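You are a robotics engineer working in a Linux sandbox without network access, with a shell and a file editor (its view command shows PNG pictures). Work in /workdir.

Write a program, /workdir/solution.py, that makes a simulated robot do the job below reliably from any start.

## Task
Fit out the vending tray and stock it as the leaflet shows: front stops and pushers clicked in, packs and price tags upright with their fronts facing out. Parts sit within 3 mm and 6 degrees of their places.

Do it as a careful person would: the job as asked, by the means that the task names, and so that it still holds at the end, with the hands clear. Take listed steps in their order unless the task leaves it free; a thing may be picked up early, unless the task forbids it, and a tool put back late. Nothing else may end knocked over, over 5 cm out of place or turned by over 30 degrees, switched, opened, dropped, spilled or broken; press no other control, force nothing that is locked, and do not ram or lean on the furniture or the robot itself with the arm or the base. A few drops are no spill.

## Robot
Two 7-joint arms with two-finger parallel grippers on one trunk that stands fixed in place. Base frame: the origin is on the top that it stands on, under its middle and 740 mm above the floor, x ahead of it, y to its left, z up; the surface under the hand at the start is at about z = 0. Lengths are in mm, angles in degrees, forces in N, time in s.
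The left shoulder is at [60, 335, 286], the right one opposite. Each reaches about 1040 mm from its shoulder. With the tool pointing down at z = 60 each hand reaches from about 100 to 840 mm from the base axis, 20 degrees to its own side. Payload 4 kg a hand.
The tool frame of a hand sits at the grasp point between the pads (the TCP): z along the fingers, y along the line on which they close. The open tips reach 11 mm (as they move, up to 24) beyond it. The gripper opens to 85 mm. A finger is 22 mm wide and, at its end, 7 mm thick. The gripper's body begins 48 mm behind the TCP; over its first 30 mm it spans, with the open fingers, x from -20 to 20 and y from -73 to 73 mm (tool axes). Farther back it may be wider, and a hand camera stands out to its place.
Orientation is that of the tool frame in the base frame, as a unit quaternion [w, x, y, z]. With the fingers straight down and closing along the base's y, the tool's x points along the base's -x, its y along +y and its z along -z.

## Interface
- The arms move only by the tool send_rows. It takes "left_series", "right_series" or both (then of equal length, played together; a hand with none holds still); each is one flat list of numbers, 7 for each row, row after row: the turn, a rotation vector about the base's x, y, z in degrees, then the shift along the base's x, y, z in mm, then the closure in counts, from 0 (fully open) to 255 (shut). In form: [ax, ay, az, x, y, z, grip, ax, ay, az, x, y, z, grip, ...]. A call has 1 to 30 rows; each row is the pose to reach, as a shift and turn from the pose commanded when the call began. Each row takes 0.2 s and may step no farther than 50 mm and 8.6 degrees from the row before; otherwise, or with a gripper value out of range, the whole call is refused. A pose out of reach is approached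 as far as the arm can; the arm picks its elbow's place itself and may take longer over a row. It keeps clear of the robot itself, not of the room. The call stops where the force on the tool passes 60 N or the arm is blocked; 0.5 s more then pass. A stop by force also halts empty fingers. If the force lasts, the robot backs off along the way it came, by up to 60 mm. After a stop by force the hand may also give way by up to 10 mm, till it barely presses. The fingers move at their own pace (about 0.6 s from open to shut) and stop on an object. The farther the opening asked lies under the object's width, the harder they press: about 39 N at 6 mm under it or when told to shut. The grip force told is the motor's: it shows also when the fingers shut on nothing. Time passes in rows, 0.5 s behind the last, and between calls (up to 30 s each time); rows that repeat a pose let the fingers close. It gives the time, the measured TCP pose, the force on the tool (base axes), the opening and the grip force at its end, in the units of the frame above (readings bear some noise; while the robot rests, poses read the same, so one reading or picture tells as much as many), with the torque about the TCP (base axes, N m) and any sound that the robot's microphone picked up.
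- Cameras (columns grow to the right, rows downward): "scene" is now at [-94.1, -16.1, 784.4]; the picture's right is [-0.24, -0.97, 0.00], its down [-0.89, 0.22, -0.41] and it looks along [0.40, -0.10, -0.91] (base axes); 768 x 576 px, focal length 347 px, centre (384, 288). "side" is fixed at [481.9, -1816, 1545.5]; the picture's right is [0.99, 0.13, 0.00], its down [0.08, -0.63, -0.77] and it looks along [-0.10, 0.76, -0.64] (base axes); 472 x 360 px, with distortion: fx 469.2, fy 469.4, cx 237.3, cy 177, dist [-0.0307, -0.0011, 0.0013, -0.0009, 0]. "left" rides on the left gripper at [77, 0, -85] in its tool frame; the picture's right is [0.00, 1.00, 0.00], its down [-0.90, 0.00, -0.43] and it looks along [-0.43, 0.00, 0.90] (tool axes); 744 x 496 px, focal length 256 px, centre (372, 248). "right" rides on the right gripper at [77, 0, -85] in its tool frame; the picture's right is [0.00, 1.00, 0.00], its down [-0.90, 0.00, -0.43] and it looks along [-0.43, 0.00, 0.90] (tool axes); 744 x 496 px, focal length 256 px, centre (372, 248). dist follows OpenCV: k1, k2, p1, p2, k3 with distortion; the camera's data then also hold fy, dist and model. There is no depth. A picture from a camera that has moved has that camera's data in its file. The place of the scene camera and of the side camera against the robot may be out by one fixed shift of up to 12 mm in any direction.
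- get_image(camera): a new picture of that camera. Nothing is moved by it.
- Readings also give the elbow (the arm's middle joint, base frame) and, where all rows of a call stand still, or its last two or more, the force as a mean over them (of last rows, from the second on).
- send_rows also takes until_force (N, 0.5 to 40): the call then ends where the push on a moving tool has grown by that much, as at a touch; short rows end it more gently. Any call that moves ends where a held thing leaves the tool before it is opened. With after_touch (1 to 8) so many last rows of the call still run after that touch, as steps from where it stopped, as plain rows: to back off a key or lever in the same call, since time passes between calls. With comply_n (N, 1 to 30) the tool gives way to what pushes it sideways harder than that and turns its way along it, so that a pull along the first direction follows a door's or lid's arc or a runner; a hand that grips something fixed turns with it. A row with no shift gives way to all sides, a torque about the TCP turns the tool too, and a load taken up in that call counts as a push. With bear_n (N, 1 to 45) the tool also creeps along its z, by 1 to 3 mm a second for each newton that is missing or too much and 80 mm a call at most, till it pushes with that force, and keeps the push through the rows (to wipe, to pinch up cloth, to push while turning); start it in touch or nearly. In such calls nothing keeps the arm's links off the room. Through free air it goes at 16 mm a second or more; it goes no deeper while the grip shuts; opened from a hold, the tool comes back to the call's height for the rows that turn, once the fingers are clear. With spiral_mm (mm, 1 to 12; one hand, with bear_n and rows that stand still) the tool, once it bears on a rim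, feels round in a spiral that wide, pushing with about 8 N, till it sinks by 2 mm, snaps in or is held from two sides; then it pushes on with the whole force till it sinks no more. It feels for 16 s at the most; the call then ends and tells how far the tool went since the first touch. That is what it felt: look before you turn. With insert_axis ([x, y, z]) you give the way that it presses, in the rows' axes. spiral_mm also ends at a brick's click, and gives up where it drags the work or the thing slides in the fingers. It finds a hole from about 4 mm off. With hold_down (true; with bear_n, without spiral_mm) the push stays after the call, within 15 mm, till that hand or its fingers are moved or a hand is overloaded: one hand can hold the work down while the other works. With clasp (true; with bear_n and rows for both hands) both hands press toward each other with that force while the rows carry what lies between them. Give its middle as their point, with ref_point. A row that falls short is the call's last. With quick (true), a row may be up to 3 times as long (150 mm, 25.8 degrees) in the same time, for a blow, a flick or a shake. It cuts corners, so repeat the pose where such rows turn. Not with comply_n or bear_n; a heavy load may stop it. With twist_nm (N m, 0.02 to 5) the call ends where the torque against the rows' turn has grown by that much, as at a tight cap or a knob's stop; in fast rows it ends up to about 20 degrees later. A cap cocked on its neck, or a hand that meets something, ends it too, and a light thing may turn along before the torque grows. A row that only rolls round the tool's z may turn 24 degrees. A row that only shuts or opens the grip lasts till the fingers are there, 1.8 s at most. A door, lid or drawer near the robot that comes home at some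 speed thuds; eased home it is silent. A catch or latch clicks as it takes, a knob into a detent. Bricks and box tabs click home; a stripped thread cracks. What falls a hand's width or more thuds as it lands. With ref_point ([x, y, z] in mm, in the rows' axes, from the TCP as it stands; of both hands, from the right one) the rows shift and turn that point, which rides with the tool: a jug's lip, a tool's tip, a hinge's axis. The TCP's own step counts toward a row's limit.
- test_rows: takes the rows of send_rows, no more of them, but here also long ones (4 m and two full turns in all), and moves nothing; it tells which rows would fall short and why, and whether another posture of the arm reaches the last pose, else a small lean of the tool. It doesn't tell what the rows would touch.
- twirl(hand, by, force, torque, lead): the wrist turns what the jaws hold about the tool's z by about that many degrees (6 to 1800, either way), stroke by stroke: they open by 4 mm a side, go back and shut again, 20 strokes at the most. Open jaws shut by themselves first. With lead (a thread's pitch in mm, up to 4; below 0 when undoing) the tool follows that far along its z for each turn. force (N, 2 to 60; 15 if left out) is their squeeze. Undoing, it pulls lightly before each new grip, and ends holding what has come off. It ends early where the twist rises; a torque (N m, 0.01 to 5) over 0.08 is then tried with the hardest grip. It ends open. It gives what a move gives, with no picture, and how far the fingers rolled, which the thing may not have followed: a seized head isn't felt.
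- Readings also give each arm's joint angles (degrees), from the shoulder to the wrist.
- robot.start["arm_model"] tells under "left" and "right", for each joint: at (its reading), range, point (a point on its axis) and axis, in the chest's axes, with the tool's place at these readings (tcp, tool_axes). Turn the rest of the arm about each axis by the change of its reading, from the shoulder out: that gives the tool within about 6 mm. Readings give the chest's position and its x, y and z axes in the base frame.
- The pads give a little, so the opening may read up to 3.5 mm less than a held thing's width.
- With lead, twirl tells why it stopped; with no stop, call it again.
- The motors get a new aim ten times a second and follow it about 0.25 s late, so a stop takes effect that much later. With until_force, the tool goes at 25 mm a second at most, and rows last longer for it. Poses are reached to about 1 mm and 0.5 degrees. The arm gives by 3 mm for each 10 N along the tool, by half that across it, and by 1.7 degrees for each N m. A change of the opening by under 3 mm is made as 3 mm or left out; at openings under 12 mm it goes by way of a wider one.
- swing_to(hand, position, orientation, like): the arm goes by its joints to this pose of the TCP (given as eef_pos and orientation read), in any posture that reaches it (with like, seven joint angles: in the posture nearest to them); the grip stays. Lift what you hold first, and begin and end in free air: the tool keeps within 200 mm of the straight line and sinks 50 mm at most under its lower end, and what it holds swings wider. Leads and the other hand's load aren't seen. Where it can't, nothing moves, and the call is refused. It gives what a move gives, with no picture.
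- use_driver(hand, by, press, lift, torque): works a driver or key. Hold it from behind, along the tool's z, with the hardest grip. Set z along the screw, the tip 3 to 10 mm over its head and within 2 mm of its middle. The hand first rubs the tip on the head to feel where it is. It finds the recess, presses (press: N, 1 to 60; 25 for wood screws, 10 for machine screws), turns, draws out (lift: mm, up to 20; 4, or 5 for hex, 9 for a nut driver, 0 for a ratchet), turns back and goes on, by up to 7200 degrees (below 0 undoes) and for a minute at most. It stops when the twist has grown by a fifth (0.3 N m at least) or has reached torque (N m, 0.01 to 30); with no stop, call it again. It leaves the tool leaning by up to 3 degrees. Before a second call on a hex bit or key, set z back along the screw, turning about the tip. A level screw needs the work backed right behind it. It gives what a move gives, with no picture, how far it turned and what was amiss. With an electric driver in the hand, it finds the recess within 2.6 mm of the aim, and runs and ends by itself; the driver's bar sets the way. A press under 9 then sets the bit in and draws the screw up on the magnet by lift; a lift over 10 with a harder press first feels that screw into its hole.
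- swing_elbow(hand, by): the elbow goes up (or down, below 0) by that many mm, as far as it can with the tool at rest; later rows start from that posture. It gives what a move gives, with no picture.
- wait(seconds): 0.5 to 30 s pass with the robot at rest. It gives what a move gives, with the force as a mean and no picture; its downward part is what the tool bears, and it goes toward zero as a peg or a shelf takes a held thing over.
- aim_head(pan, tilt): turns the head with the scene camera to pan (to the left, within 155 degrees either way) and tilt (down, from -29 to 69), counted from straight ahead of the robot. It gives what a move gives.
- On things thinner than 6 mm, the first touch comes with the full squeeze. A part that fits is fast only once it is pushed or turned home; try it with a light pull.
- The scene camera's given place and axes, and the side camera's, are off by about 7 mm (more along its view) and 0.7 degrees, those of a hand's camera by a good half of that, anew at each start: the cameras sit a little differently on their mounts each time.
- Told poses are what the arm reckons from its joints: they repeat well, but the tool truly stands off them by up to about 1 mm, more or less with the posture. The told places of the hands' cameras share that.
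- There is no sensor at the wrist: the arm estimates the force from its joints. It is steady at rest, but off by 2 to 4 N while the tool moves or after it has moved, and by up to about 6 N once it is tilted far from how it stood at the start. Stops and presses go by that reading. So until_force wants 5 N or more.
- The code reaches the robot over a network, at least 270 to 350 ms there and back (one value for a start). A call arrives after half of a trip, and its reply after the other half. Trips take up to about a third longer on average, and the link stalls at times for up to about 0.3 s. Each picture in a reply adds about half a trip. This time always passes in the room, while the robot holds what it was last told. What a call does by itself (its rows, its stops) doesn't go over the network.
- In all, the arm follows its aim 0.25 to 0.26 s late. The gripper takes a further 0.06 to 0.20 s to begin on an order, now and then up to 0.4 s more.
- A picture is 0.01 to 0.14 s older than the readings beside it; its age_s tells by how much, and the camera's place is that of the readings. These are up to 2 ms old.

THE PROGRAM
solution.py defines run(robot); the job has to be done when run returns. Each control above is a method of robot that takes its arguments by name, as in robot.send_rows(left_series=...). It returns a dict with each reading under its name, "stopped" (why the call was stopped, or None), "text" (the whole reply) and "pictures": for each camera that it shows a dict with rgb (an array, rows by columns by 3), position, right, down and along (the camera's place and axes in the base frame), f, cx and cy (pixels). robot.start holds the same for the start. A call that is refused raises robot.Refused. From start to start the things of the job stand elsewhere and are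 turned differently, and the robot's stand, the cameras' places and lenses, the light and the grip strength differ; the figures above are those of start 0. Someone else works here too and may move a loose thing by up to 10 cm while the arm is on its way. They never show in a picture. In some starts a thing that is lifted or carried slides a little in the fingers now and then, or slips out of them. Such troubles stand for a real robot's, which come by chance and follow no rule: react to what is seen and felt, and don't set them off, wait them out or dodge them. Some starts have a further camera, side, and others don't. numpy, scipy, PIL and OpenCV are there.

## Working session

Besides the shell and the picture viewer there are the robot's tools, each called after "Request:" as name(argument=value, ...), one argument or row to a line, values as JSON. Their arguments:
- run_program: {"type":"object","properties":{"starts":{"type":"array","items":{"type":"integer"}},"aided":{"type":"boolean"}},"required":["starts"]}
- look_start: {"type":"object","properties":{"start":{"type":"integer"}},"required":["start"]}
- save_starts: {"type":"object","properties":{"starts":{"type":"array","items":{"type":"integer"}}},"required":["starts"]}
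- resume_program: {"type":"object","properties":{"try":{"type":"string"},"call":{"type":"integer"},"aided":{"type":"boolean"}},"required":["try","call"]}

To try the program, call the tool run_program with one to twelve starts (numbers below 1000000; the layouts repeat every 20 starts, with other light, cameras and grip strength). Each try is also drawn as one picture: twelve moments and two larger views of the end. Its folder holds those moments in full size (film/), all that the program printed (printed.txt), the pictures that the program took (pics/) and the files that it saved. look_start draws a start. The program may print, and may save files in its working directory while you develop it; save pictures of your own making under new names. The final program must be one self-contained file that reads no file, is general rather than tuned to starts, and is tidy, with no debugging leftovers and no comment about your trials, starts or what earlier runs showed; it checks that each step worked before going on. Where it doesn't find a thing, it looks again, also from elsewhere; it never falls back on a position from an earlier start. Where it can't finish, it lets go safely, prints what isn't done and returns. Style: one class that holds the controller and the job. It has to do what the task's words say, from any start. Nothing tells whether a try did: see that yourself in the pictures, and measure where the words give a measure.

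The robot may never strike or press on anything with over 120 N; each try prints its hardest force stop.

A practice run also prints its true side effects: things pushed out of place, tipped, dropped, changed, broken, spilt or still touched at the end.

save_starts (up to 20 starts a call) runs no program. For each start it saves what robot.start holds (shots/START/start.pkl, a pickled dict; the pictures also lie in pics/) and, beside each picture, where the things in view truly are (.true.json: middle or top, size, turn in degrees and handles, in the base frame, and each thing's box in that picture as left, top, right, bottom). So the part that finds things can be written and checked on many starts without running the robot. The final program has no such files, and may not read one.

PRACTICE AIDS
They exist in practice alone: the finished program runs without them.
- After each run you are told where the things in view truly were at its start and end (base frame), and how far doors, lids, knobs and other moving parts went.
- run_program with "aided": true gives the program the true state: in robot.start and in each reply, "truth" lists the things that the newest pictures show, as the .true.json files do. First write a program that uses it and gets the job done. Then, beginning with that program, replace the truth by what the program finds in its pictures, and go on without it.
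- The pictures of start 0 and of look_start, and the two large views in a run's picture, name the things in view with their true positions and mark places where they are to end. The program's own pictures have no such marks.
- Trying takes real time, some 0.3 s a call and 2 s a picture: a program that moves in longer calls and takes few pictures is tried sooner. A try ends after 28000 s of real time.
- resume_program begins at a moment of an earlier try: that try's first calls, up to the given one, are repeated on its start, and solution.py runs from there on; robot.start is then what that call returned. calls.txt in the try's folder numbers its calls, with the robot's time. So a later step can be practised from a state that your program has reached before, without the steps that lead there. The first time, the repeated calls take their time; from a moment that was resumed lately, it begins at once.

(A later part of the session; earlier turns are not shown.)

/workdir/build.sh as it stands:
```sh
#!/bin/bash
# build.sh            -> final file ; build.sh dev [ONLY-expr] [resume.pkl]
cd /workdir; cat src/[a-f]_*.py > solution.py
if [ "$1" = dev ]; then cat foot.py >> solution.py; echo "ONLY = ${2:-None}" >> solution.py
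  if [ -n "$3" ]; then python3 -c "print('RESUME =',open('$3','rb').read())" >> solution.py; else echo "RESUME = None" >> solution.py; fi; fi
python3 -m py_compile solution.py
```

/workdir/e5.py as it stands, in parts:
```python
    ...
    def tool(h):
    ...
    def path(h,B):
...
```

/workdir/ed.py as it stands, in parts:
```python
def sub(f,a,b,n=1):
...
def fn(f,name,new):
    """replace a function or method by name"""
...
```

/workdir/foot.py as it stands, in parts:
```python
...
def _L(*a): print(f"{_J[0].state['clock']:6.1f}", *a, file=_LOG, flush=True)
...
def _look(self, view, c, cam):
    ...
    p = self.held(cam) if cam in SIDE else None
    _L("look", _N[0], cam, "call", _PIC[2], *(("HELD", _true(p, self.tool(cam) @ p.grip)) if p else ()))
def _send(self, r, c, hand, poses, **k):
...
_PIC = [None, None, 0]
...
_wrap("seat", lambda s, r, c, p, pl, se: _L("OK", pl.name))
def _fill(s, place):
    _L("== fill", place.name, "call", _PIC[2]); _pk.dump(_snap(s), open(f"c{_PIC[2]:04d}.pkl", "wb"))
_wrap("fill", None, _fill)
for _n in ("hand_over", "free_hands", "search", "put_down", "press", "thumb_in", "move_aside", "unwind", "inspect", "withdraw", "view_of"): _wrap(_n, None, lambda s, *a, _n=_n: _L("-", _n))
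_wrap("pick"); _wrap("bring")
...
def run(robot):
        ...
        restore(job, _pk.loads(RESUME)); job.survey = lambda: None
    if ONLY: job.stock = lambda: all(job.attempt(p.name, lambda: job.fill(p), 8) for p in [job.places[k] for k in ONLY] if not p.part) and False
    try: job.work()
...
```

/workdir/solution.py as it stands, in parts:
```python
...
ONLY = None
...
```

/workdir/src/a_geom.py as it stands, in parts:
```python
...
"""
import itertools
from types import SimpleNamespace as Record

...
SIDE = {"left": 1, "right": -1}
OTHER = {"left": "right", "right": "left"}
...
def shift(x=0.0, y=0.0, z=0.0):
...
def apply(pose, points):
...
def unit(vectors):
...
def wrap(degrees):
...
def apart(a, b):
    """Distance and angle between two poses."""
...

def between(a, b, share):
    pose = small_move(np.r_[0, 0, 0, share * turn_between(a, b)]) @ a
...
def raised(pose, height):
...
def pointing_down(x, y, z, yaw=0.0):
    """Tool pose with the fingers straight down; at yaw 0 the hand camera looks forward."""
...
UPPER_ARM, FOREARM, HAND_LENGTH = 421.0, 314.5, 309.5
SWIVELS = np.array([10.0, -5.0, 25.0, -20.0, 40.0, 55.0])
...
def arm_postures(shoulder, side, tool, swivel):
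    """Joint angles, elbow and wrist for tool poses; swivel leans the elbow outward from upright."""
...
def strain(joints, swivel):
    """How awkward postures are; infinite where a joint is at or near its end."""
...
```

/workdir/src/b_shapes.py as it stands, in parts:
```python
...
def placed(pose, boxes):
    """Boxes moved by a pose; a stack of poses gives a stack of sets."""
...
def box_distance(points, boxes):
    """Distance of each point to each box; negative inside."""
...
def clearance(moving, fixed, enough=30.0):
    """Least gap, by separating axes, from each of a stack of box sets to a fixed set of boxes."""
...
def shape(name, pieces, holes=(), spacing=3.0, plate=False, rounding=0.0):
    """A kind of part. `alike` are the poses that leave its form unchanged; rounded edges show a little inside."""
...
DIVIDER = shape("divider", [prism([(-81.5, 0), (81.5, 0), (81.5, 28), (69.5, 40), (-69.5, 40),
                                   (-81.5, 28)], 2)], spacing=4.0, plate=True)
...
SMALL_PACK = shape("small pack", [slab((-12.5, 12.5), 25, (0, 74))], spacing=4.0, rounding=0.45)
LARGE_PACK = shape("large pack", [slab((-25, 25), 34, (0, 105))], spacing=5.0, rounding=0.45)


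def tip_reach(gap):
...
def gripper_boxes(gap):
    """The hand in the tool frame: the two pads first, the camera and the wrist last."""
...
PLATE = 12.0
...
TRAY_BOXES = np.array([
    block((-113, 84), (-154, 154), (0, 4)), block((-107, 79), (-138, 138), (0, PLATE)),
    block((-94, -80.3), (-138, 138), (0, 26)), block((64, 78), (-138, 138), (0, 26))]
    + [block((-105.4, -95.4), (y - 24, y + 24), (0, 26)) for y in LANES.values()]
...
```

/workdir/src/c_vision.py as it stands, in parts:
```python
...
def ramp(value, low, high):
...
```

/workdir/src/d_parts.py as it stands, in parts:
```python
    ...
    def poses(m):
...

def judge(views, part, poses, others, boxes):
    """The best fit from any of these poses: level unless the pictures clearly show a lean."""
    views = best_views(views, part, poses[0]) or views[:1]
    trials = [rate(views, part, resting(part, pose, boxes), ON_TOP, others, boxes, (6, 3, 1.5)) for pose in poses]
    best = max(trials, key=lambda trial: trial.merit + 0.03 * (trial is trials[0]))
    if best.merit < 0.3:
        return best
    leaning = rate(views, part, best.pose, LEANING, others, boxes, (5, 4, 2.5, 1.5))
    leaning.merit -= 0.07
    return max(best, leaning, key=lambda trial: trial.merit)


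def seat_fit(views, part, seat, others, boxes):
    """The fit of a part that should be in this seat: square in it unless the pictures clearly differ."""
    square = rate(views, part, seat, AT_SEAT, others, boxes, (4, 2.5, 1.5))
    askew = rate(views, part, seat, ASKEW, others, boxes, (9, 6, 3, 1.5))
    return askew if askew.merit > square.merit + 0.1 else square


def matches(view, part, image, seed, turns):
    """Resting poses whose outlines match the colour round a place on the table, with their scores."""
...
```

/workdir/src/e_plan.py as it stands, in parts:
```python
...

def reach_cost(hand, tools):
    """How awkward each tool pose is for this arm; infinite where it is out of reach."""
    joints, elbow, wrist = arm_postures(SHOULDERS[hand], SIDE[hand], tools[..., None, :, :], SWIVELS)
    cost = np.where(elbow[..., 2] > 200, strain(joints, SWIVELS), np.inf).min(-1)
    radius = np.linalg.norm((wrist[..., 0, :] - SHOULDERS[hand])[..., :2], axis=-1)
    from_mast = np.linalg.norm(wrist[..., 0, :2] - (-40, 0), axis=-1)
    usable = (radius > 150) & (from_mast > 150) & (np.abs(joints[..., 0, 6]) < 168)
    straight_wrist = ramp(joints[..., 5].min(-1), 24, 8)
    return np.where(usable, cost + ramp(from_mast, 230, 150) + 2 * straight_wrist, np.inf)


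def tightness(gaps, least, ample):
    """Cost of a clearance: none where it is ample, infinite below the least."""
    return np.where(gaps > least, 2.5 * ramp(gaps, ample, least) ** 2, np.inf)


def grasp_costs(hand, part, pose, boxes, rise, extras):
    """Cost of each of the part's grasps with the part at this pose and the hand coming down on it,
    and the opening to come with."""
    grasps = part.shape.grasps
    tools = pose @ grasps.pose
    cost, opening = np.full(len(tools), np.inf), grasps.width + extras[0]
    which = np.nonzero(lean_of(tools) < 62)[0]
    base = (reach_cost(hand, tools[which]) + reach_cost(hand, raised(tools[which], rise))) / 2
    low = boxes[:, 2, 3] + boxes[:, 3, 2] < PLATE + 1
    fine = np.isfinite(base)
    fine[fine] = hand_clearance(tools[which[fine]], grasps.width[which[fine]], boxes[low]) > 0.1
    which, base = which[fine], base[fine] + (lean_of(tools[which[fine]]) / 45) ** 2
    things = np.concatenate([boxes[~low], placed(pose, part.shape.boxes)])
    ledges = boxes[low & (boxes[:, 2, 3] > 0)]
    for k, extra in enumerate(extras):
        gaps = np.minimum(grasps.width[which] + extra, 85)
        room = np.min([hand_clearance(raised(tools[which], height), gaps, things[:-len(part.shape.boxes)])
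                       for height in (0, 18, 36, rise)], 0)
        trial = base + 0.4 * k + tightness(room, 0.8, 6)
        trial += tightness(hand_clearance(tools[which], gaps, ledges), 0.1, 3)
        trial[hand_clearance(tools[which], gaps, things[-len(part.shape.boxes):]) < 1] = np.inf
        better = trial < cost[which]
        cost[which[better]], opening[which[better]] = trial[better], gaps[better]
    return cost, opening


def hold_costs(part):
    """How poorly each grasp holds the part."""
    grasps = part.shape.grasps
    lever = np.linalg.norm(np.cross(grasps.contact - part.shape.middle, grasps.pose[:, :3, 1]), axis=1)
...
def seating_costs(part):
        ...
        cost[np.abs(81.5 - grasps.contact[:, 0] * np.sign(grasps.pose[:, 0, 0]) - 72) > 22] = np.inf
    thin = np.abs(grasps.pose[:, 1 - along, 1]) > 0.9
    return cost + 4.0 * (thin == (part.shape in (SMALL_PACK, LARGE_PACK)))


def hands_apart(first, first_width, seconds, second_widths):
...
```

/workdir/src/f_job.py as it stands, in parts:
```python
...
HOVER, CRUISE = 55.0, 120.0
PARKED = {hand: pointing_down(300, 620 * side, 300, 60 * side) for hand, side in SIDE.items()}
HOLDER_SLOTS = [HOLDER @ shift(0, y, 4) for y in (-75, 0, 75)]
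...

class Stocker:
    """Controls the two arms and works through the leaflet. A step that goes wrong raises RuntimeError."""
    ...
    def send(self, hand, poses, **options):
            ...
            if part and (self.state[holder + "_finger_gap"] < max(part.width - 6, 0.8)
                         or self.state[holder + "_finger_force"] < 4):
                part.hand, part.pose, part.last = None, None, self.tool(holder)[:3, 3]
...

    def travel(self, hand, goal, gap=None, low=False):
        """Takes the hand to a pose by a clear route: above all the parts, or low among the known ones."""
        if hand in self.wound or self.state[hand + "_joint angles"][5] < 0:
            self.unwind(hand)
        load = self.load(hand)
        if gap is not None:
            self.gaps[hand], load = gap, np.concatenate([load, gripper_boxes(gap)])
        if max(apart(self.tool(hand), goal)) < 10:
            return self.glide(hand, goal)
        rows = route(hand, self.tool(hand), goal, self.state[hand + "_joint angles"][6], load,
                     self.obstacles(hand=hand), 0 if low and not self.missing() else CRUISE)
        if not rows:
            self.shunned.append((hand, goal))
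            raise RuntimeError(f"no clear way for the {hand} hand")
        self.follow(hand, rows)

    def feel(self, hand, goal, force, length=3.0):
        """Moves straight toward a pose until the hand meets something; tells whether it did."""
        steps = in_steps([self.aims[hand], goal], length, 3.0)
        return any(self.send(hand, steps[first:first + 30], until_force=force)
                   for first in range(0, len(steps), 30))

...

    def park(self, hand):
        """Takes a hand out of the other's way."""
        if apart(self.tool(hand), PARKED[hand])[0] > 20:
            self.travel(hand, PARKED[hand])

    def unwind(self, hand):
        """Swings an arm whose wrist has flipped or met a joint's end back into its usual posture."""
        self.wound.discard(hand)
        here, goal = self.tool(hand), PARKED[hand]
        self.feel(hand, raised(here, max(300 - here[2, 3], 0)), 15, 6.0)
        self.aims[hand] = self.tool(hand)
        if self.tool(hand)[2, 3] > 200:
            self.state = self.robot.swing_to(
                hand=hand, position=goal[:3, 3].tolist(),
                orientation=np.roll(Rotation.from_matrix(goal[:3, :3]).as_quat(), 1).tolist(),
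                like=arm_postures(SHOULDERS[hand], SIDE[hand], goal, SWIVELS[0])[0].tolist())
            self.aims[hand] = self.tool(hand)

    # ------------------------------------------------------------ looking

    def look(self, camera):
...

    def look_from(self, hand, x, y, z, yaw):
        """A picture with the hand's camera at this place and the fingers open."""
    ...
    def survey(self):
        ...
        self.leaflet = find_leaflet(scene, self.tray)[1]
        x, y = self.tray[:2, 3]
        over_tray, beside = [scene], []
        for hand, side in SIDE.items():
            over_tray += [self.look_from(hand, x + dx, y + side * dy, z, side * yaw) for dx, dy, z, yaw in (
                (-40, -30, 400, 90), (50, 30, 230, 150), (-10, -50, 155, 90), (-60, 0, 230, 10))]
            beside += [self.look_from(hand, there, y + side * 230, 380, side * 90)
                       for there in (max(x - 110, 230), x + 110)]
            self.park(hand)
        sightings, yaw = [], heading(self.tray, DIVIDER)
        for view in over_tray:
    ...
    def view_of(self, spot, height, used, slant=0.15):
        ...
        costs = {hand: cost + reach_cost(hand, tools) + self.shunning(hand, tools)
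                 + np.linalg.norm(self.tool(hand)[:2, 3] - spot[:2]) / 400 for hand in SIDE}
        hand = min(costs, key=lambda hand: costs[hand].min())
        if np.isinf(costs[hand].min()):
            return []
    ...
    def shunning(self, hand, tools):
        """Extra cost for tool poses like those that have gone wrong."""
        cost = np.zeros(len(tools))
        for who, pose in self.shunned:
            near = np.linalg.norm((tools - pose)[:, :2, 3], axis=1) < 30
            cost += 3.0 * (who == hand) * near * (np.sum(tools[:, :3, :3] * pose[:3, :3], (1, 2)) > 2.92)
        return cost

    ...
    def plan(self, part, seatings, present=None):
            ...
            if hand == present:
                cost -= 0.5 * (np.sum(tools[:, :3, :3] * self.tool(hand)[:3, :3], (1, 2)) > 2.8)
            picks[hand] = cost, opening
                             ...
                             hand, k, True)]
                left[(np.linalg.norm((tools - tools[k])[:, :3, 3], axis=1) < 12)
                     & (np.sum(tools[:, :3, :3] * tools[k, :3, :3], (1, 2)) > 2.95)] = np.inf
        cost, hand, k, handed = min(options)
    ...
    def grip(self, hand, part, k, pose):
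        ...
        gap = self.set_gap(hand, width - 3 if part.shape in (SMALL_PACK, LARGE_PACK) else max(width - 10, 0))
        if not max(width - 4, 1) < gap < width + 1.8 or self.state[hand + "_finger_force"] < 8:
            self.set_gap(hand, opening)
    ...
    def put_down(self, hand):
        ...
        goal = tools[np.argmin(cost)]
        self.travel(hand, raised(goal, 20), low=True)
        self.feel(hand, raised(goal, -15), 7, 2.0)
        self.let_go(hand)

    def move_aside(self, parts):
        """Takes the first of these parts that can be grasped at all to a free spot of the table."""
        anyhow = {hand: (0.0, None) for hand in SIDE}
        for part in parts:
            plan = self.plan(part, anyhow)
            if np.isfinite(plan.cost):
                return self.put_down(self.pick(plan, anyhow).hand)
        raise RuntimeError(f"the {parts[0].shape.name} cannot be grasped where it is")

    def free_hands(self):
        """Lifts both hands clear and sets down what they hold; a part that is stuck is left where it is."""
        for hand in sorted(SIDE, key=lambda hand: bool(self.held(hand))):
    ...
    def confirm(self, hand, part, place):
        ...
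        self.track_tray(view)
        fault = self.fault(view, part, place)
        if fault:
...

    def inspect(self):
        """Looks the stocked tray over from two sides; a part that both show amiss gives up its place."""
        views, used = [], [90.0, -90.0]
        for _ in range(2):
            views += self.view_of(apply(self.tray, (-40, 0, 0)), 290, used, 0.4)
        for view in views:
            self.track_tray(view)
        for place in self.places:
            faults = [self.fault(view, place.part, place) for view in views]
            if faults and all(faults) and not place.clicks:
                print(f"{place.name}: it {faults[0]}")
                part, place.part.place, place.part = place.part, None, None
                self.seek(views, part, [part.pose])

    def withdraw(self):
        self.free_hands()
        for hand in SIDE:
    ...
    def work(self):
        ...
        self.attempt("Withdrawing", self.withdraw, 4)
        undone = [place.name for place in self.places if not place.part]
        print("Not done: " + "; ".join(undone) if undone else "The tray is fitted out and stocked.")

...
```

```bash
cd /workdir; cp -r src src_ctx5; export OMP_NUM_THREADS=1; cat > /tmp/e1.py <<'E'
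import sys; sys.path.insert(0,'/workdir')
from ed import *
# ---- 1. shoulder lean
fn('e','reach_cost','''
def reach_cost(hand, tools):
    """How awkward each tool pose is for this arm; infinite where it is out of reach.

    A straight wrist and an upper arm that leans back are shunned, as the arm may turn over there."""
    joints, elbow, wrist = arm_postures(SHOULDERS[hand], SIDE[hand], tools[..., None, :, :], SWIVELS)
    cost = np.where(elbow[..., 2] > 200, strain(joints, SWIVELS), np.inf).min(-1)
    outward, upper_arm = (wrist - SHOULDERS[hand])[..., 0, :2], (elbow - SHOULDERS[hand])[..., 0, :2]
    forward = np.degrees(np.arcsin(np.sum(upper_arm * unit(outward), -1) / UPPER_ARM))
    from_mast = np.linalg.norm(wrist[..., 0, :2] - (-40, 0), axis=-1)
    usable = ((np.linalg.norm(outward, axis=-1) > 150) & (forward > -2) & (from_mast > 150)
              & (np.abs(joints[..., 0, 6]) < 168))
    cost += ramp(from_mast, 230, 150) + 2 * ramp(joints[..., 5].min(-1), 24, 8) + 3 * ramp(forward, 16, -2) ** 2
    return np.where(usable, cost, np.inf)
''')
# ---- 2. shut fingers against neighbours
fn('e','grasp_costs','''
def grasp_costs(hand, part, pose, boxes, rise, extras):
    """Cost of each of the part's grasps with the part at this pose and the hand going up or down over it,
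    shut or open, and the opening to use."""
    grasps = part.shape.grasps
    tools = pose @ grasps.pose
    cost, opening = np.full(len(tools), np.inf), grasps.width + extras[0]
    low = boxes[:, 2, 3] + boxes[:, 3, 2] < PLATE + 1
    ledges, own = boxes[low & (boxes[:, 2, 3] > 0)], placed(pose, part.shape.boxes)

    def room(gaps):
        return np.min([hand_clearance(raised(tools[which], height), gaps, boxes[~low])
                       for height in (0, 18, 36, rise)], 0)

    which = np.nonzero(lean_of(tools) < 62)[0]
    base = (reach_cost(hand, tools[which]) + reach_cost(hand, raised(tools[which], rise))) / 2
    fine = np.isfinite(base)
    fine[fine] = hand_clearance(tools[which[fine]], grasps.width[which[fine]], boxes[low]) > 0.1
    which, base = which[fine], base[fine] + (lean_of(tools[which[fine]]) / 45) ** 2
    shut = room(grasps.width[which])
    for k, extra in enumerate(extras):
        gaps = np.minimum(grasps.width[which] + extra, 85)
        trial = base + 0.4 * k + tightness(np.minimum(shut, room(gaps)), 0.8, 6)
        trial += tightness(hand_clearance(tools[which], gaps, ledges), 0.1, 3)
        trial[hand_clearance(tools[which], gaps, own) < 1] = np.inf
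        better = trial < cost[which]
        cost[which[better]], opening[which[better]] = trial[better], gaps[better]
    return cost, opening
''')
sub('e','''    thin = np.abs(grasps.pose[:, 1 - along, 1]) > 0.9
    return cost + 4.0 * (thin == (part.shape in (SMALL_PACK, LARGE_PACK)))''','''    thin = np.abs(grasps.pose[:, 1 - along, 1]) > 0.9
    if part.shape in PACKS:
        return cost + 4.0 * thin + (grasps.contact[:, 0] / 3) ** 2 + (lean_of(grasps.pose) / 15) ** 2
    return cost + 4.0 * ~thin''')
sub('b','''spacing=5.0, rounding=0.45)
''','''spacing=5.0, rounding=0.45)
PACKS = SMALL_PACK, LARGE_PACK
''')
# ---- 3. gentle grip
sub('f','part.shape in (SMALL_PACK, LARGE_PACK)','part.shape in PACKS')
sub('f','_finger_force"] < 8:','_finger_force"] < 4:')
sub('f','_finger_force"] < 4):','_finger_force"] < 3):')
# ---- 4, 9. judge
fn('d','judge','''
def judge(views, part, poses, others, boxes):
    """The best fit from any of these poses: level unless the pictures clearly show a lean."""
    views = best_views(views, part, poses[0]) or views[:1]

    def level(pose):
        return rate(views, part, resting(part, pose, boxes), ON_TOP, others, boxes, (6, 3, 1.5))

    trials = [level(pose) for pose in poses]
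    first, best = trials[0], max(trials, key=lambda trial: trial.merit + 0.03 * (trial is trials[0]))
    if best.merit < 0.3:
        return best
    if part.shape is DIVIDER:
        best = max([best] + [level(best.pose @ shift(x)) for x in (-12, -6, 6, 12)], key=lambda trial: trial.merit)
    starts = [best.pose] + [first.pose] * (first.merit > 0.3 and difference(part.shape, first.pose, best.pose)[1] > 15)
    leaning = [rate(views, part, pose, LEANING, others, boxes, (5, 4, 2.5, 1.5)) for pose in starts]
    for trial in leaning:
        trial.merit -= 0.07
    return max([best] + leaning, key=lambda trial: trial.merit)
''')
# ---- 5. hysteresis
sub('f','''                cost -= 0.5 * (np.sum(tools[:, :3, :3] * self.tool(hand)[:3, :3], (1, 2)) > 2.8)''',
'''                cost -= 0.5 * akin(tools, self.tool(hand), np.inf, 25) + 0.5 * akin(tools, self.tool(hand), 20, 12)''')
sub('f','''        cost = np.zeros(len(tools))
        for who, pose in self.shunned:
            near = np.linalg.norm((tools - pose)[:, :2, 3], axis=1) < 30
            cost += 3.0 * (who == hand) * near * (np.sum(tools[:, :3, :3] * pose[:3, :3], (1, 2)) > 2.92)
        return cost''','''        return sum(3.0 * akin(tools, pose, 30, 16) for who, pose in self.shunned if who == hand)''')
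sub('f','''                left[(np.linalg.norm((tools - tools[k])[:, :3, 3], axis=1) < 12)
                     & (np.sum(tools[:, :3, :3] * tools[k, :3, :3], (1, 2)) > 2.95)] = np.inf''','''                left[akin(tools, tools[k], 12, 13)] = np.inf''')
sub('a','''def between(a, b, share):''','''def akin(poses, pose, distance, angle):
    """Which of the poses lie within this distance, seen from above, and this angle of a pose."""
    return ((np.linalg.norm((poses - pose)[:, :2, 3], axis=1) < distance)
            & (np.sum(poses[:, :3, :3] * pose[:3, :3], (1, 2)) > 1 + 2 * np.cos(np.radians(angle))))


def between(a, b, share):''')
# ---- 1, 6. travel, park, unwind
sub('f','''PARKED = {hand: pointing_down(300, 620 * side, 300, 60 * side) for hand, side in SIDE.items()}''',
'''HAVENS = {hand: [pointing_down(x, y * side, z, yaw * side) for x, y, z, yaw in (
    (480, 600, 300, 125), (480, 430, 330, 105), (430, 200, 340, 70), (330, 650, 300, 140))]
    for hand, side in SIDE.items()}''')
fn('f','travel','''
    def travel(self, hand, goal, gap=None, low=False):
        """Takes the hand to a pose by a clear route: above all the parts, or low among the known ones."""
        near, joints = max(apart(self.tool(hand), goal)) < 10, self.state[hand + "_joint angles"]
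        if hand in self.wound or not near and min(joints[1], joints[5]) < 0:
            near = self.unwind(hand)
        load, boxes = self.load(hand), self.obstacles(hand=hand)
        if gap is not None and gap != self.gaps[hand]:
            load = np.concatenate([load, gripper_boxes(gap)])
            if not near and clearance(placed(self.tool(hand), load), boxes) < 6:
                self.glide(hand, raised(self.tool(hand), 60))
            self.gaps[hand] = gap
        if near:
            return self.glide(hand, goal)
        rows = route(hand, self.tool(hand), goal, self.state[hand + "_joint angles"][6], load, boxes,
                     0 if low and not self.missing() else CRUISE)
        if not rows:
            self.shunned.append((hand, goal))
            raise RuntimeError(f"no clear way for the {hand} hand")
        self.follow(hand, rows)
''')
sub('f','''            near = self.unwind(hand)
''','''            self.unwind(hand)
            near = max(apart(self.tool(hand), goal)) < 10
''')
fn('f','park','''
    def park(self, hand):
        """Takes a hand out of the other's way."""
        if apart(self.tool(hand), HAVENS[hand][0])[0] > 20:
            self.travel(hand, HAVENS[hand][0])
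''')
fn('f','unwind','''
    def unwind(self, hand):
        """Swings an arm that has turned over, or met a joint's end, back into its usual posture."""
        self.wound.discard(hand)
        here = self.tool(hand)
        self.feel(hand, raised(here, max(280 - here[2, 3], 0)), 15, 6.0)
        for goal in HAVENS[hand] if self.tool(hand)[2, 3] > 200 else ():
            with contextlib.suppress(self.robot.Refused):
                self.state = self.robot.swing_to(
                    hand=hand, position=goal[:3, 3].tolist(),
                    orientation=np.roll(Rotation.from_matrix(goal[:3, :3]).as_quat(), 1).tolist(),
                    like=arm_postures(SHOULDERS[hand], SIDE[hand], goal, SWIVELS[0])[0].tolist())
                break
        self.aims[hand] = self.tool(hand)
''')
sub('a','import itertools\n','import contextlib\nimport itertools\n')
# ---- survey by chosen views
fn('f','look_from','')
sub('f','''        x, y = self.tray[:2, 3]
        over_tray, beside = [scene], []
        for hand, side in SIDE.items():
            over_tray += [self.look_from(hand, x + dx, y + side * dy, z, side * yaw) for dx, dy, z, yaw in (
                (-40, -30, 400, 90), (50, 30, 230, 150), (-10, -50, 155, 90), (-60, 0, 230, 10))]
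            beside += [self.look_from(hand, there, y + side * 230, 380, side * 90)
                       for there in (max(x - 110, 230), x + 110)]
            self.park(hand)
''','''        x, y = self.tray[:2, 3]
        over_tray, beside = [scene], []
        for hand, side in SIDE.items():
            used = []
            for height, slant in ((380, 0.1), (230, 0.15), (155, 0.3), (230, 0.25)):
                over_tray += self.view_of((x, y), height, used, slant, [hand])
            for there in (x + 100, x - 100):
                beside += self.view_of((there, y + side * 280), 360, [])
''')
fn('f','view_of','''
    def view_of(self, spot, height, used, slant=0.15, hands=tuple(SIDE)):
        """Looks down on a spot from a side that is not among the directions used before."""
        yaws, more = np.array(list(itertools.product(np.arange(-150.0, 181.0, 30.0), (0, 0.2, 0.4)))).T
        tools = np.array([pointing_down(*spot[:2], height, yaw) @ shift(min(slant + extra, 0.5) * height - 77, 0, 85)
                          for yaw, extra in zip(yaws, more)])
        cost = tightness(hand_clearance(tools, np.full(len(yaws), 85.0), self.obstacles(), 30.0), 10, 30) + 2 * more
        cost += sum(2.0 * (np.abs(wrap(yaws - yaw)) < 70) for yaw in used)
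        costs = {hand: cost + reach_cost(hand, tools) + self.shunning(hand, tools)
                 + np.linalg.norm(self.tool(hand)[:2, 3] - spot[:2]) / 400
                 + np.abs(wrap(yaws - self.yaw(hand))) / 600 for hand in hands}
        hand = min(costs, key=lambda hand: costs[hand].min())
        if np.isinf(costs[hand].min()):
            return []
        used.append(yaws[costs[hand].argmin()])
        self.park(OTHER[hand])
        self.travel(hand, tools[costs[hand].argmin()], 85.0)
        return [self.look(hand)]
''')
sub('f','''
                 + np.linalg.norm(self.tool(hand)[:2, 3] - spot[:2]) / 400
                 + np.abs(wrap(yaws - self.yaw(hand))) / 600 for hand in hands}''','''
                 + np.linalg.norm(self.tool(hand)[:2, 3] - spot[:2]) / 400
                 - 0.1 * tools[:, :3, 0] @ self.tool(hand)[:3, 0] for hand in hands}''')
# ---- 8. put down by feel
sub('f','''        self.travel(hand, raised(goal, 20), low=True)
        self.feel(hand, raised(goal, -15), 7, 2.0)''','''        self.travel(hand, raised(goal, 45), low=True)
        self.feel(hand, raised(goal, -25), 7, 2.5)''')
# ---- 7. inspection by both views, vacating what is in the way
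fn('f','fault','''
    def fault(self, views, part, place):
        """What these views show to be wrong with a part in its place, if anything."""
        seat = self.tray @ place.pose
        found = seat_fit(views, part, seat, self.standing(part), self.fixtures())
        gap, angle = difference(part.shape, found.pose, seat)
        if found.share < 0.3:
            return None
        if found.merit < 0.45:
            return "is not in its place"
        if gap > 2.5 or angle > 4.5:
            return f"is off by {gap:.1f} mm and {angle:.1f} degrees"
        if part.prints and found.lead > 6 and apart(found.pose, seat)[1] > 90:
            return "faces the wrong way"
        return None
''')
sub('f','fault = self.fault(view, part, place)','fault = self.fault([view], part, place)')
E
python3 /tmp/e1.py; ./build.sh dev; grep -n PARKED src/*.py; cat > t8.py <<'E'
from rv import *
for s,ns in ((0,None),(1,None)):
    fs=sorted(glob.glob(f'runs/011_start{s}/v*.pkl'))[-2:]
    (J0,v0,T0),(J,v1,T)=map(loadf,fs); V=[v0,v1]
    for v in V: J.track_tray(v)
    for pl in J.places:
        p=pl.part; seat=J.tray@pl.pose; f=seat_fit(V,p,seat,J.standing(p),J.fixtures()); c=apply(seat,p.shape.middle)
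        m=[t['centre']-c for t in T+T0 if np.linalg.norm(c-t['centre'])<12]
        print(s,pl.name,f'm{f.merit:.2f} sh{f.share:.2f} L{f.lead:.0f}',apply(f.pose-seat,p.shape.middle).round(1),'%.1f'%difference(p.shape,f.pose,seat)[1],m[0].round(1) if m else '',J.fault(V,p,pl))
E
python3 t8.py
```

```text
0 white divider at x -8, y -100 m0.69 sh0.63 L0 [ 0.7 -0.4  0. ] 0.1 [ 0.6 -0.9  0. ] None
0 white divider at x -8, y -40 m0.60 sh0.72 L0 [ 0.4 -0.4  0. ] 0.4 [-0.1 -0.9  0. ] None
0 white divider at x -8, y 40 m0.61 sh0.72 L0 [0.8 0.5 0. ] 0.1 [1.3 0.1 0. ] None
0 white divider at x -8, y 100 m0.74 sh0.63 L0 [0.4 0.2 0. ] 0.4 [ 0.7 -0.9  0. ] None
0 blue front stop at x -72, y 70 m0.72 sh0.89 L48 [0.4 0.7 0. ] 0.1 [ 0.  -0.6  0. ] None
0 blue front stop at x -72, y 0 m0.86 sh0.91 L54 [0.3 0.1 0. ] 0.0  None
0 blue front stop at x -72, y -70 m0.77 sh0.87 L49 [ 0.4 -0.6  0. ] 0.7 [ 0.2 -0.6  0. ] None
0 orange pusher at x 6, y 70 m0.65 sh0.98 L65 [-0.7  0.3  0. ] 0.1 [ 0.6 -1.   0. ] None
0 orange pusher at x 6, y 0 m0.88 sh1.00 L75 [-1.6 -0.7  1.8] 4.0 [ 0.2 -1.   0. ] is off by 2.5 mm and 4.0 degrees
0 orange pusher at x 6, y -70 m0.77 sh0.97 L71 [-0.4 -0.4 -0. ] 0.2  None
0 purple price tag at x -100, y 70 m0.79 sh0.80 L3 [ 0.5 -0.7 -0. ] 0.2 [ 0.7 -1.4  0. ] None
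0 red price tag at x -100, y 0 m0.85 sh0.81 L3 [1.1 0.  0. ] 0.1 [ 0.3 -0.4  0. ] None
0 teal price tag at x -100, y -70 m0.84 sh0.80 L4 [ 1.   0.2 -0. ] 0.1 [-0.1 -0.4  0. ] None
0 purple small pack at x -22, y 70 m0.68 sh0.86 L2 [-2.6  0.6 -0. ] 0.2 [-3.8  0.2  0. ] is off by 2.6 mm and 0.2 degrees
0 purple small pack at x -49, y 70 m0.65 sh0.85 L1 [-1.6 -0.3 -0. ] 0.3 [-1.3 -0.7  0. ] None
0 teal small pack at x -22, y -70 m0.75 sh0.80 L2 [ 0.4 -0.  -0. ] 0.3 [ 0.4 -0.8  0. ] None
0 teal small pack at x -49, y -70 m0.75 sh0.88 L5 [0.2 0.5 0. ] 0.2 [-0.1  0.3  0. ] None
0 red large pack at x -36, y 0 m0.74 sh0.97 L10 [ 0.4 -0.   0. ] 0.1 [ 0.5 -0.8  0.5] None
1 white divider at x -8, y -100 m0.72 sh0.63 L0 [-0.4 -0.2 -0. ] 0.2 [0.4 0.7 0. ] None
1 white divider at x -8, y -40 m0.62 sh0.71 L0 [-0.1 -0.2 -0. ] 0.0 [0.3 0.7 0. ] None
1 white divider at x -8, y 40 m0.72 sh0.71 L0 [ 0.6 -0.4 -0. ] 0.1 [ 1.1 -0.3  0. ] None
1 white divider at x -8, y 100 m0.79 sh0.63 L0 [ 0.1 -0.1 -0. ] 0.1 [0.  0.7 0. ] None
1 blue front stop at x -72, y 70 m0.80 sh0.81 L45 [-0.4 -0.1 -0. ] 0.4 [-0.4  0.6  0. ] None
1 blue front stop at x -72, y 0 m0.83 sh0.82 L46 [-0.8 -0.2 -0. ] 0.1 [0.7 0.6 0. ] None
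1 blue front stop at x -72, y -70 m0.63 sh0.79 L38 [-0.5 -0.7  0. ] 0.1  None
1 orange pusher at x 6, y 70 m0.68 sh0.97 L64 [-0.6  0.2  0. ] 0.1 [0.2 0.7 0. ] None
1 orange pusher at x 6, y 0 m0.82 sh0.97 L69 [-0.2  0.1 -0. ] 0.1 [0.3 0.7 0. ] None
1 orange pusher at x 6, y -70 m0.84 sh0.97 L73 [-0.4 -0.3 -0. ] 0.4  None
1 purple price tag at x -100, y 70 m0.87 sh0.81 L2 [ 0.5 -0.7 -0. ] 0.1 [0.3 0.5 0. ] None
1 red price tag at x -100, y 0 m0.85 sh0.81 L3 [ 0.3 -0.3  0. ] 0.1 [ 0.4 -0.5  0. ] None
1 teal price tag at x -100, y -70 m0.83 sh0.80 L3 [ 0.4  0.3 -0. ] 0.0 [0.5 0.5 0. ] None
1 purple small pack at x -22, y 70 m0.76 sh0.79 L2 [ 0.3 -0.1 -0. ] 0.1 [0.8 0.7 0. ] None
1 purple small pack at x -49, y 70 m0.74 sh0.88 L2 [ 0.3 -0.6 -0. ] 0.3 [ 1.3 -0.4  0. ] None
1 teal small pack at x -22, y -70 m0.74 sh0.78 L0 [ 0.3  0.2 -0. ] 0.2 [2.  0.7 0. ] None
1 teal small pack at x -49, y -70 m0.74 sh0.87 L3 [ 0.2 -0.3 -0. ] 0.0 [ 0.5 -0.4  0. ] None
1 red large pack at x -36, y 0 m0.82 sh0.97 L9 [0.4 0.5 0. ] 0.2 [1.6 1.7 0.5] None
```

```bash
cd /workdir; export OMP_NUM_THREADS=1; cat > /tmp/e2.py <<'E'
import sys; sys.path.insert(0,'/workdir')
from ed import *
fn('f','move_aside','''
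    def move_aside(self, parts):
        """Takes the first of these parts that can be grasped at all to a free spot of the table."""
        anyhow = {hand: (0.0, None) for hand in SIDE}
        for part in parts:
            plan = self.plan(part, anyhow)
            if np.isfinite(plan.cost):
                vacate(part)
                return self.put_down(self.pick(plan, anyhow).hand)
        raise RuntimeError("what is in the way cannot be grasped")
''')
sub('f','''class Stocker:''','''def vacate(part):
    if part.place:
        part.place.part, part.place = None, None


def by_distance(parts, pose):
    return sorted(parts, key=lambda part: apart(part.pose, pose)[0])


class Stocker:''')
fn('f','bring','''
    def clear_way(self, place):
        """Moves aside what has strayed onto the tray or is in the fingers' way; gives the best plan for this place."""
        for _ in range(8):
            packs = [part for part in self.standing() if part.place and part.shape in PACKS]
            strays = [part for part in self.loose() if box_distance(
                apply(part.pose, part.shape.middle) * (1, 1, 0), placed(self.tray, TRAY_BOXES[1:2])) < 1]
            if strays:
                self.move_aside(strays + by_distance(packs, strays[0].pose))
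                continue
            parts = [part for part in self.loose() if (part.shape, part.colour) == (place.shape, place.colour)]
            if not parts:
                raise RuntimeError(f"no {place.colour} {place.shape.name} is to be found")
            seatings = self.seatings(parts[0], place)
            if all(np.isinf(costs).all() for costs, _ in seatings.values()):
                self.move_aside(by_distance(packs + self.loose(), self.tray @ place.pose)[:4])
                continue
            plan = min((self.plan(part, seatings) for part in parts), key=lambda plan: plan.cost)
            if np.isfinite(plan.cost):
                return plan, seatings
            self.move_aside(by_distance(self.loose(), plan.pose)[:3])
        raise RuntimeError("the way cannot be cleared")

    def bring(self, place):
        """Seats the part that is easiest to bring to this place."""
        plan, seatings = self.clear_way(place)
        plan = self.pick(plan, seatings)
        if plan.handed:
            self.hand_over(plan.part, seatings)
        self.seat(plan.part, place, seatings)
''')
fn('f','inspect','''
    def inspect(self):
        """Looks the stocked tray over; a part that two pairs of views show amiss gives up its place."""
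        suspects, used = [place for place in self.places if not place.clicks], [90.0, -90.0]
        for height in (290, 260):
            views = [view for _ in range(2) for view in self.view_of(apply(self.tray, (-40, 0, 0)), height, used, 0.4)]
            for view in views:
                self.track_tray(view)
            suspects = [place for place in suspects if views and self.fault(views, place.part, place)]
            if not suspects:
                return
        for part in [place.part for place in suspects]:
            print(f"{part.place.name}: it does not sit right")
            vacate(part)
            self.seek(views, part, [part.pose])
''')
fn('f','stock','''
    def open_places(self):
        return [place for place in self.places if not place.part]

    def stock(self):
        """Fills the open places in the leaflet's order; tells whether all are filled."""
        for _ in range(2 * len(self.places)):
            if not self.open_places():
                return True
            if not self.attempt(self.open_places()[0].name, self.fill, 8):
                break
        return False
''')
fn('f','fill','''
    def fill(self):
        """Fills the first open place; after a setback the hands are freed and the parts found again first."""
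        if self.upset or self.missing():
            self.free_hands()
            self.search()
            self.upset = False
        for place in self.open_places()[:1]:
            self.bring(place)
''')
sub('f','''        undone = [place.name for place in self.places if not place.part]
        print("Not done: " + "; ".join(undone) if undone else "The tray is fitted out and stocked.")''','''        undone = "; ".join(place.name for place in self.open_places())
        print(f"Not done: {undone}" if undone else "The tray is fitted out and stocked.")''')
sub('foot.py','''def _fill(s, place):
    _L("== fill", place.name,''','''def _fill(s):
    _L("== fill", [p.name for p in s.open_places()[:1]],''')
sub('foot.py','''    if ONLY: job.stock = lambda: all(job.attempt(p.name, lambda: job.fill(p), 8) for p in [job.places[k] for k in ONLY] if not p.part) and False''','''    if ONLY: job.open_places = lambda: [job.places[k] for k in ONLY if not job.places[k].part]; job.inspect = lambda: None''')
sub('foot.py','''_L("look", _N[0], cam, "call", _PIC[2],''','''_L("look", _N[0], cam, "call", _PIC[2], np.round(self.state.get(cam + "_joint angles", [])).astype(int),''')
E
python3 /tmp/e2.py; ./build.sh dev; ls /tmp/found*.pkl; cat t2.py
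```

```text
/tmp/found0.pkl
/tmp/found1.pkl
/tmp/found10.pkl
/tmp/found12.pkl
/tmp/found13.pkl
/tmp/found14.pkl
/tmp/found15.pkl
/tmp/found17.pkl
/tmp/found18.pkl
/tmp/found19.pkl
/tmp/found2.pkl
/tmp/found3.pkl
/tmp/found7.pkl
/tmp/found8.pkl
from sv import *
def kinds():
    K=[(LARGE_PACK,'red')]+[(SMALL_PACK,c) for c in('purple','teal')for _ in range(2)]+[(PUSHER,'orange')]*3+[(STOP,'blue')]*3+[(TAG,c) for c in LANES]+[(DIVIDER,'white')]*4
    return [Record(shape=s,colour=c,prints=(PACK_FRONTS[c],PACK_BACK,PACK_SIDES) if s in(LARGE_PACK,SMALL_PACK) else (TAG_FRONT,) if s is TAG else ()) for s,c in K]
for s in map(int,sys.argv[1:]):
    d,tray,V,tr=load(s); bench=shift(*tray[:2,3]); t0=time.time()
    sv=make_view(d['start']['pictures']['scene']); sc,T=match_tray(sv,(350,0),300,range(-30,31,3),3)
    T,e,n=fit_lines(sv,STRIPES,T,np.array([5,5,5,.5,.5,2]),reaches=(3,2)); sv.camera=tray@inverse(T)@sv.camera
    ls,L=find_leaflet(sv,bench)
    boxes=np.concatenate([placed(tray,TRAY_BOXES),placed(bench,BENCH_BOXES),placed(L,LEAFLET_BOXES)])
    views=[V[k] for k in('ls0','ls1','rs0','rs1','lc0','rc0')]+[sv]; known=[]; txt=f'{s}: leaf {ls:.2f} {(L-bench)[:2,3]} {pyaw(L):.0f} |'
    for p in kinds():
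        f=sought(views,p,known,boxes,[bench@HOLDER@shift(0,y,4) for y in(-75,0,75)] if p.shape is TAG else [])
        if f.merit<.4: txt+=f' {p.shape.name[:3]}-{p.colour[:2]} NONE'; continue
        p.pose=f.pose; known.append(p)
        c=apply(p.pose,p.shape.middle); m=[t for t in tr if t.shape is p.shape and np.linalg.norm(t.centre-c)<16]
        txt+=f' {p.shape.name[0]}{p.colour[0]} {f.merit:.2f}'
        tilt=np.degrees(np.arccos(p.pose[2,2]))
        if not m: txt+=f'[{c[0]:.0f},{c[1]:.0f},t{tilt:.0f}]'
        elif m[0].tilt>3: txt+=f'(t{tilt:.0f}/{m[0].tilt})'
        else:
            e,a=apart(p.pose@shift(*p.shape.middle),m[0].pose@shift(*p.shape.middle)) if p.shape is not DIVIDER else difference(DIVIDER,p.pose,m[0].pose)
            if e>3.5 or a>4: txt+=f'(!{e:.1f},{a:.0f})'
        if p.prints: txt+=f'L{f.lead:.0f}'
    print(txt,f'{time.time()-t0:.0f}s',flush=True)
    pickle.dump([(p.shape.name,p.colour,p.pose) for p in known]+[L],open(f'/tmp/found{s}.pkl','wb'))
```

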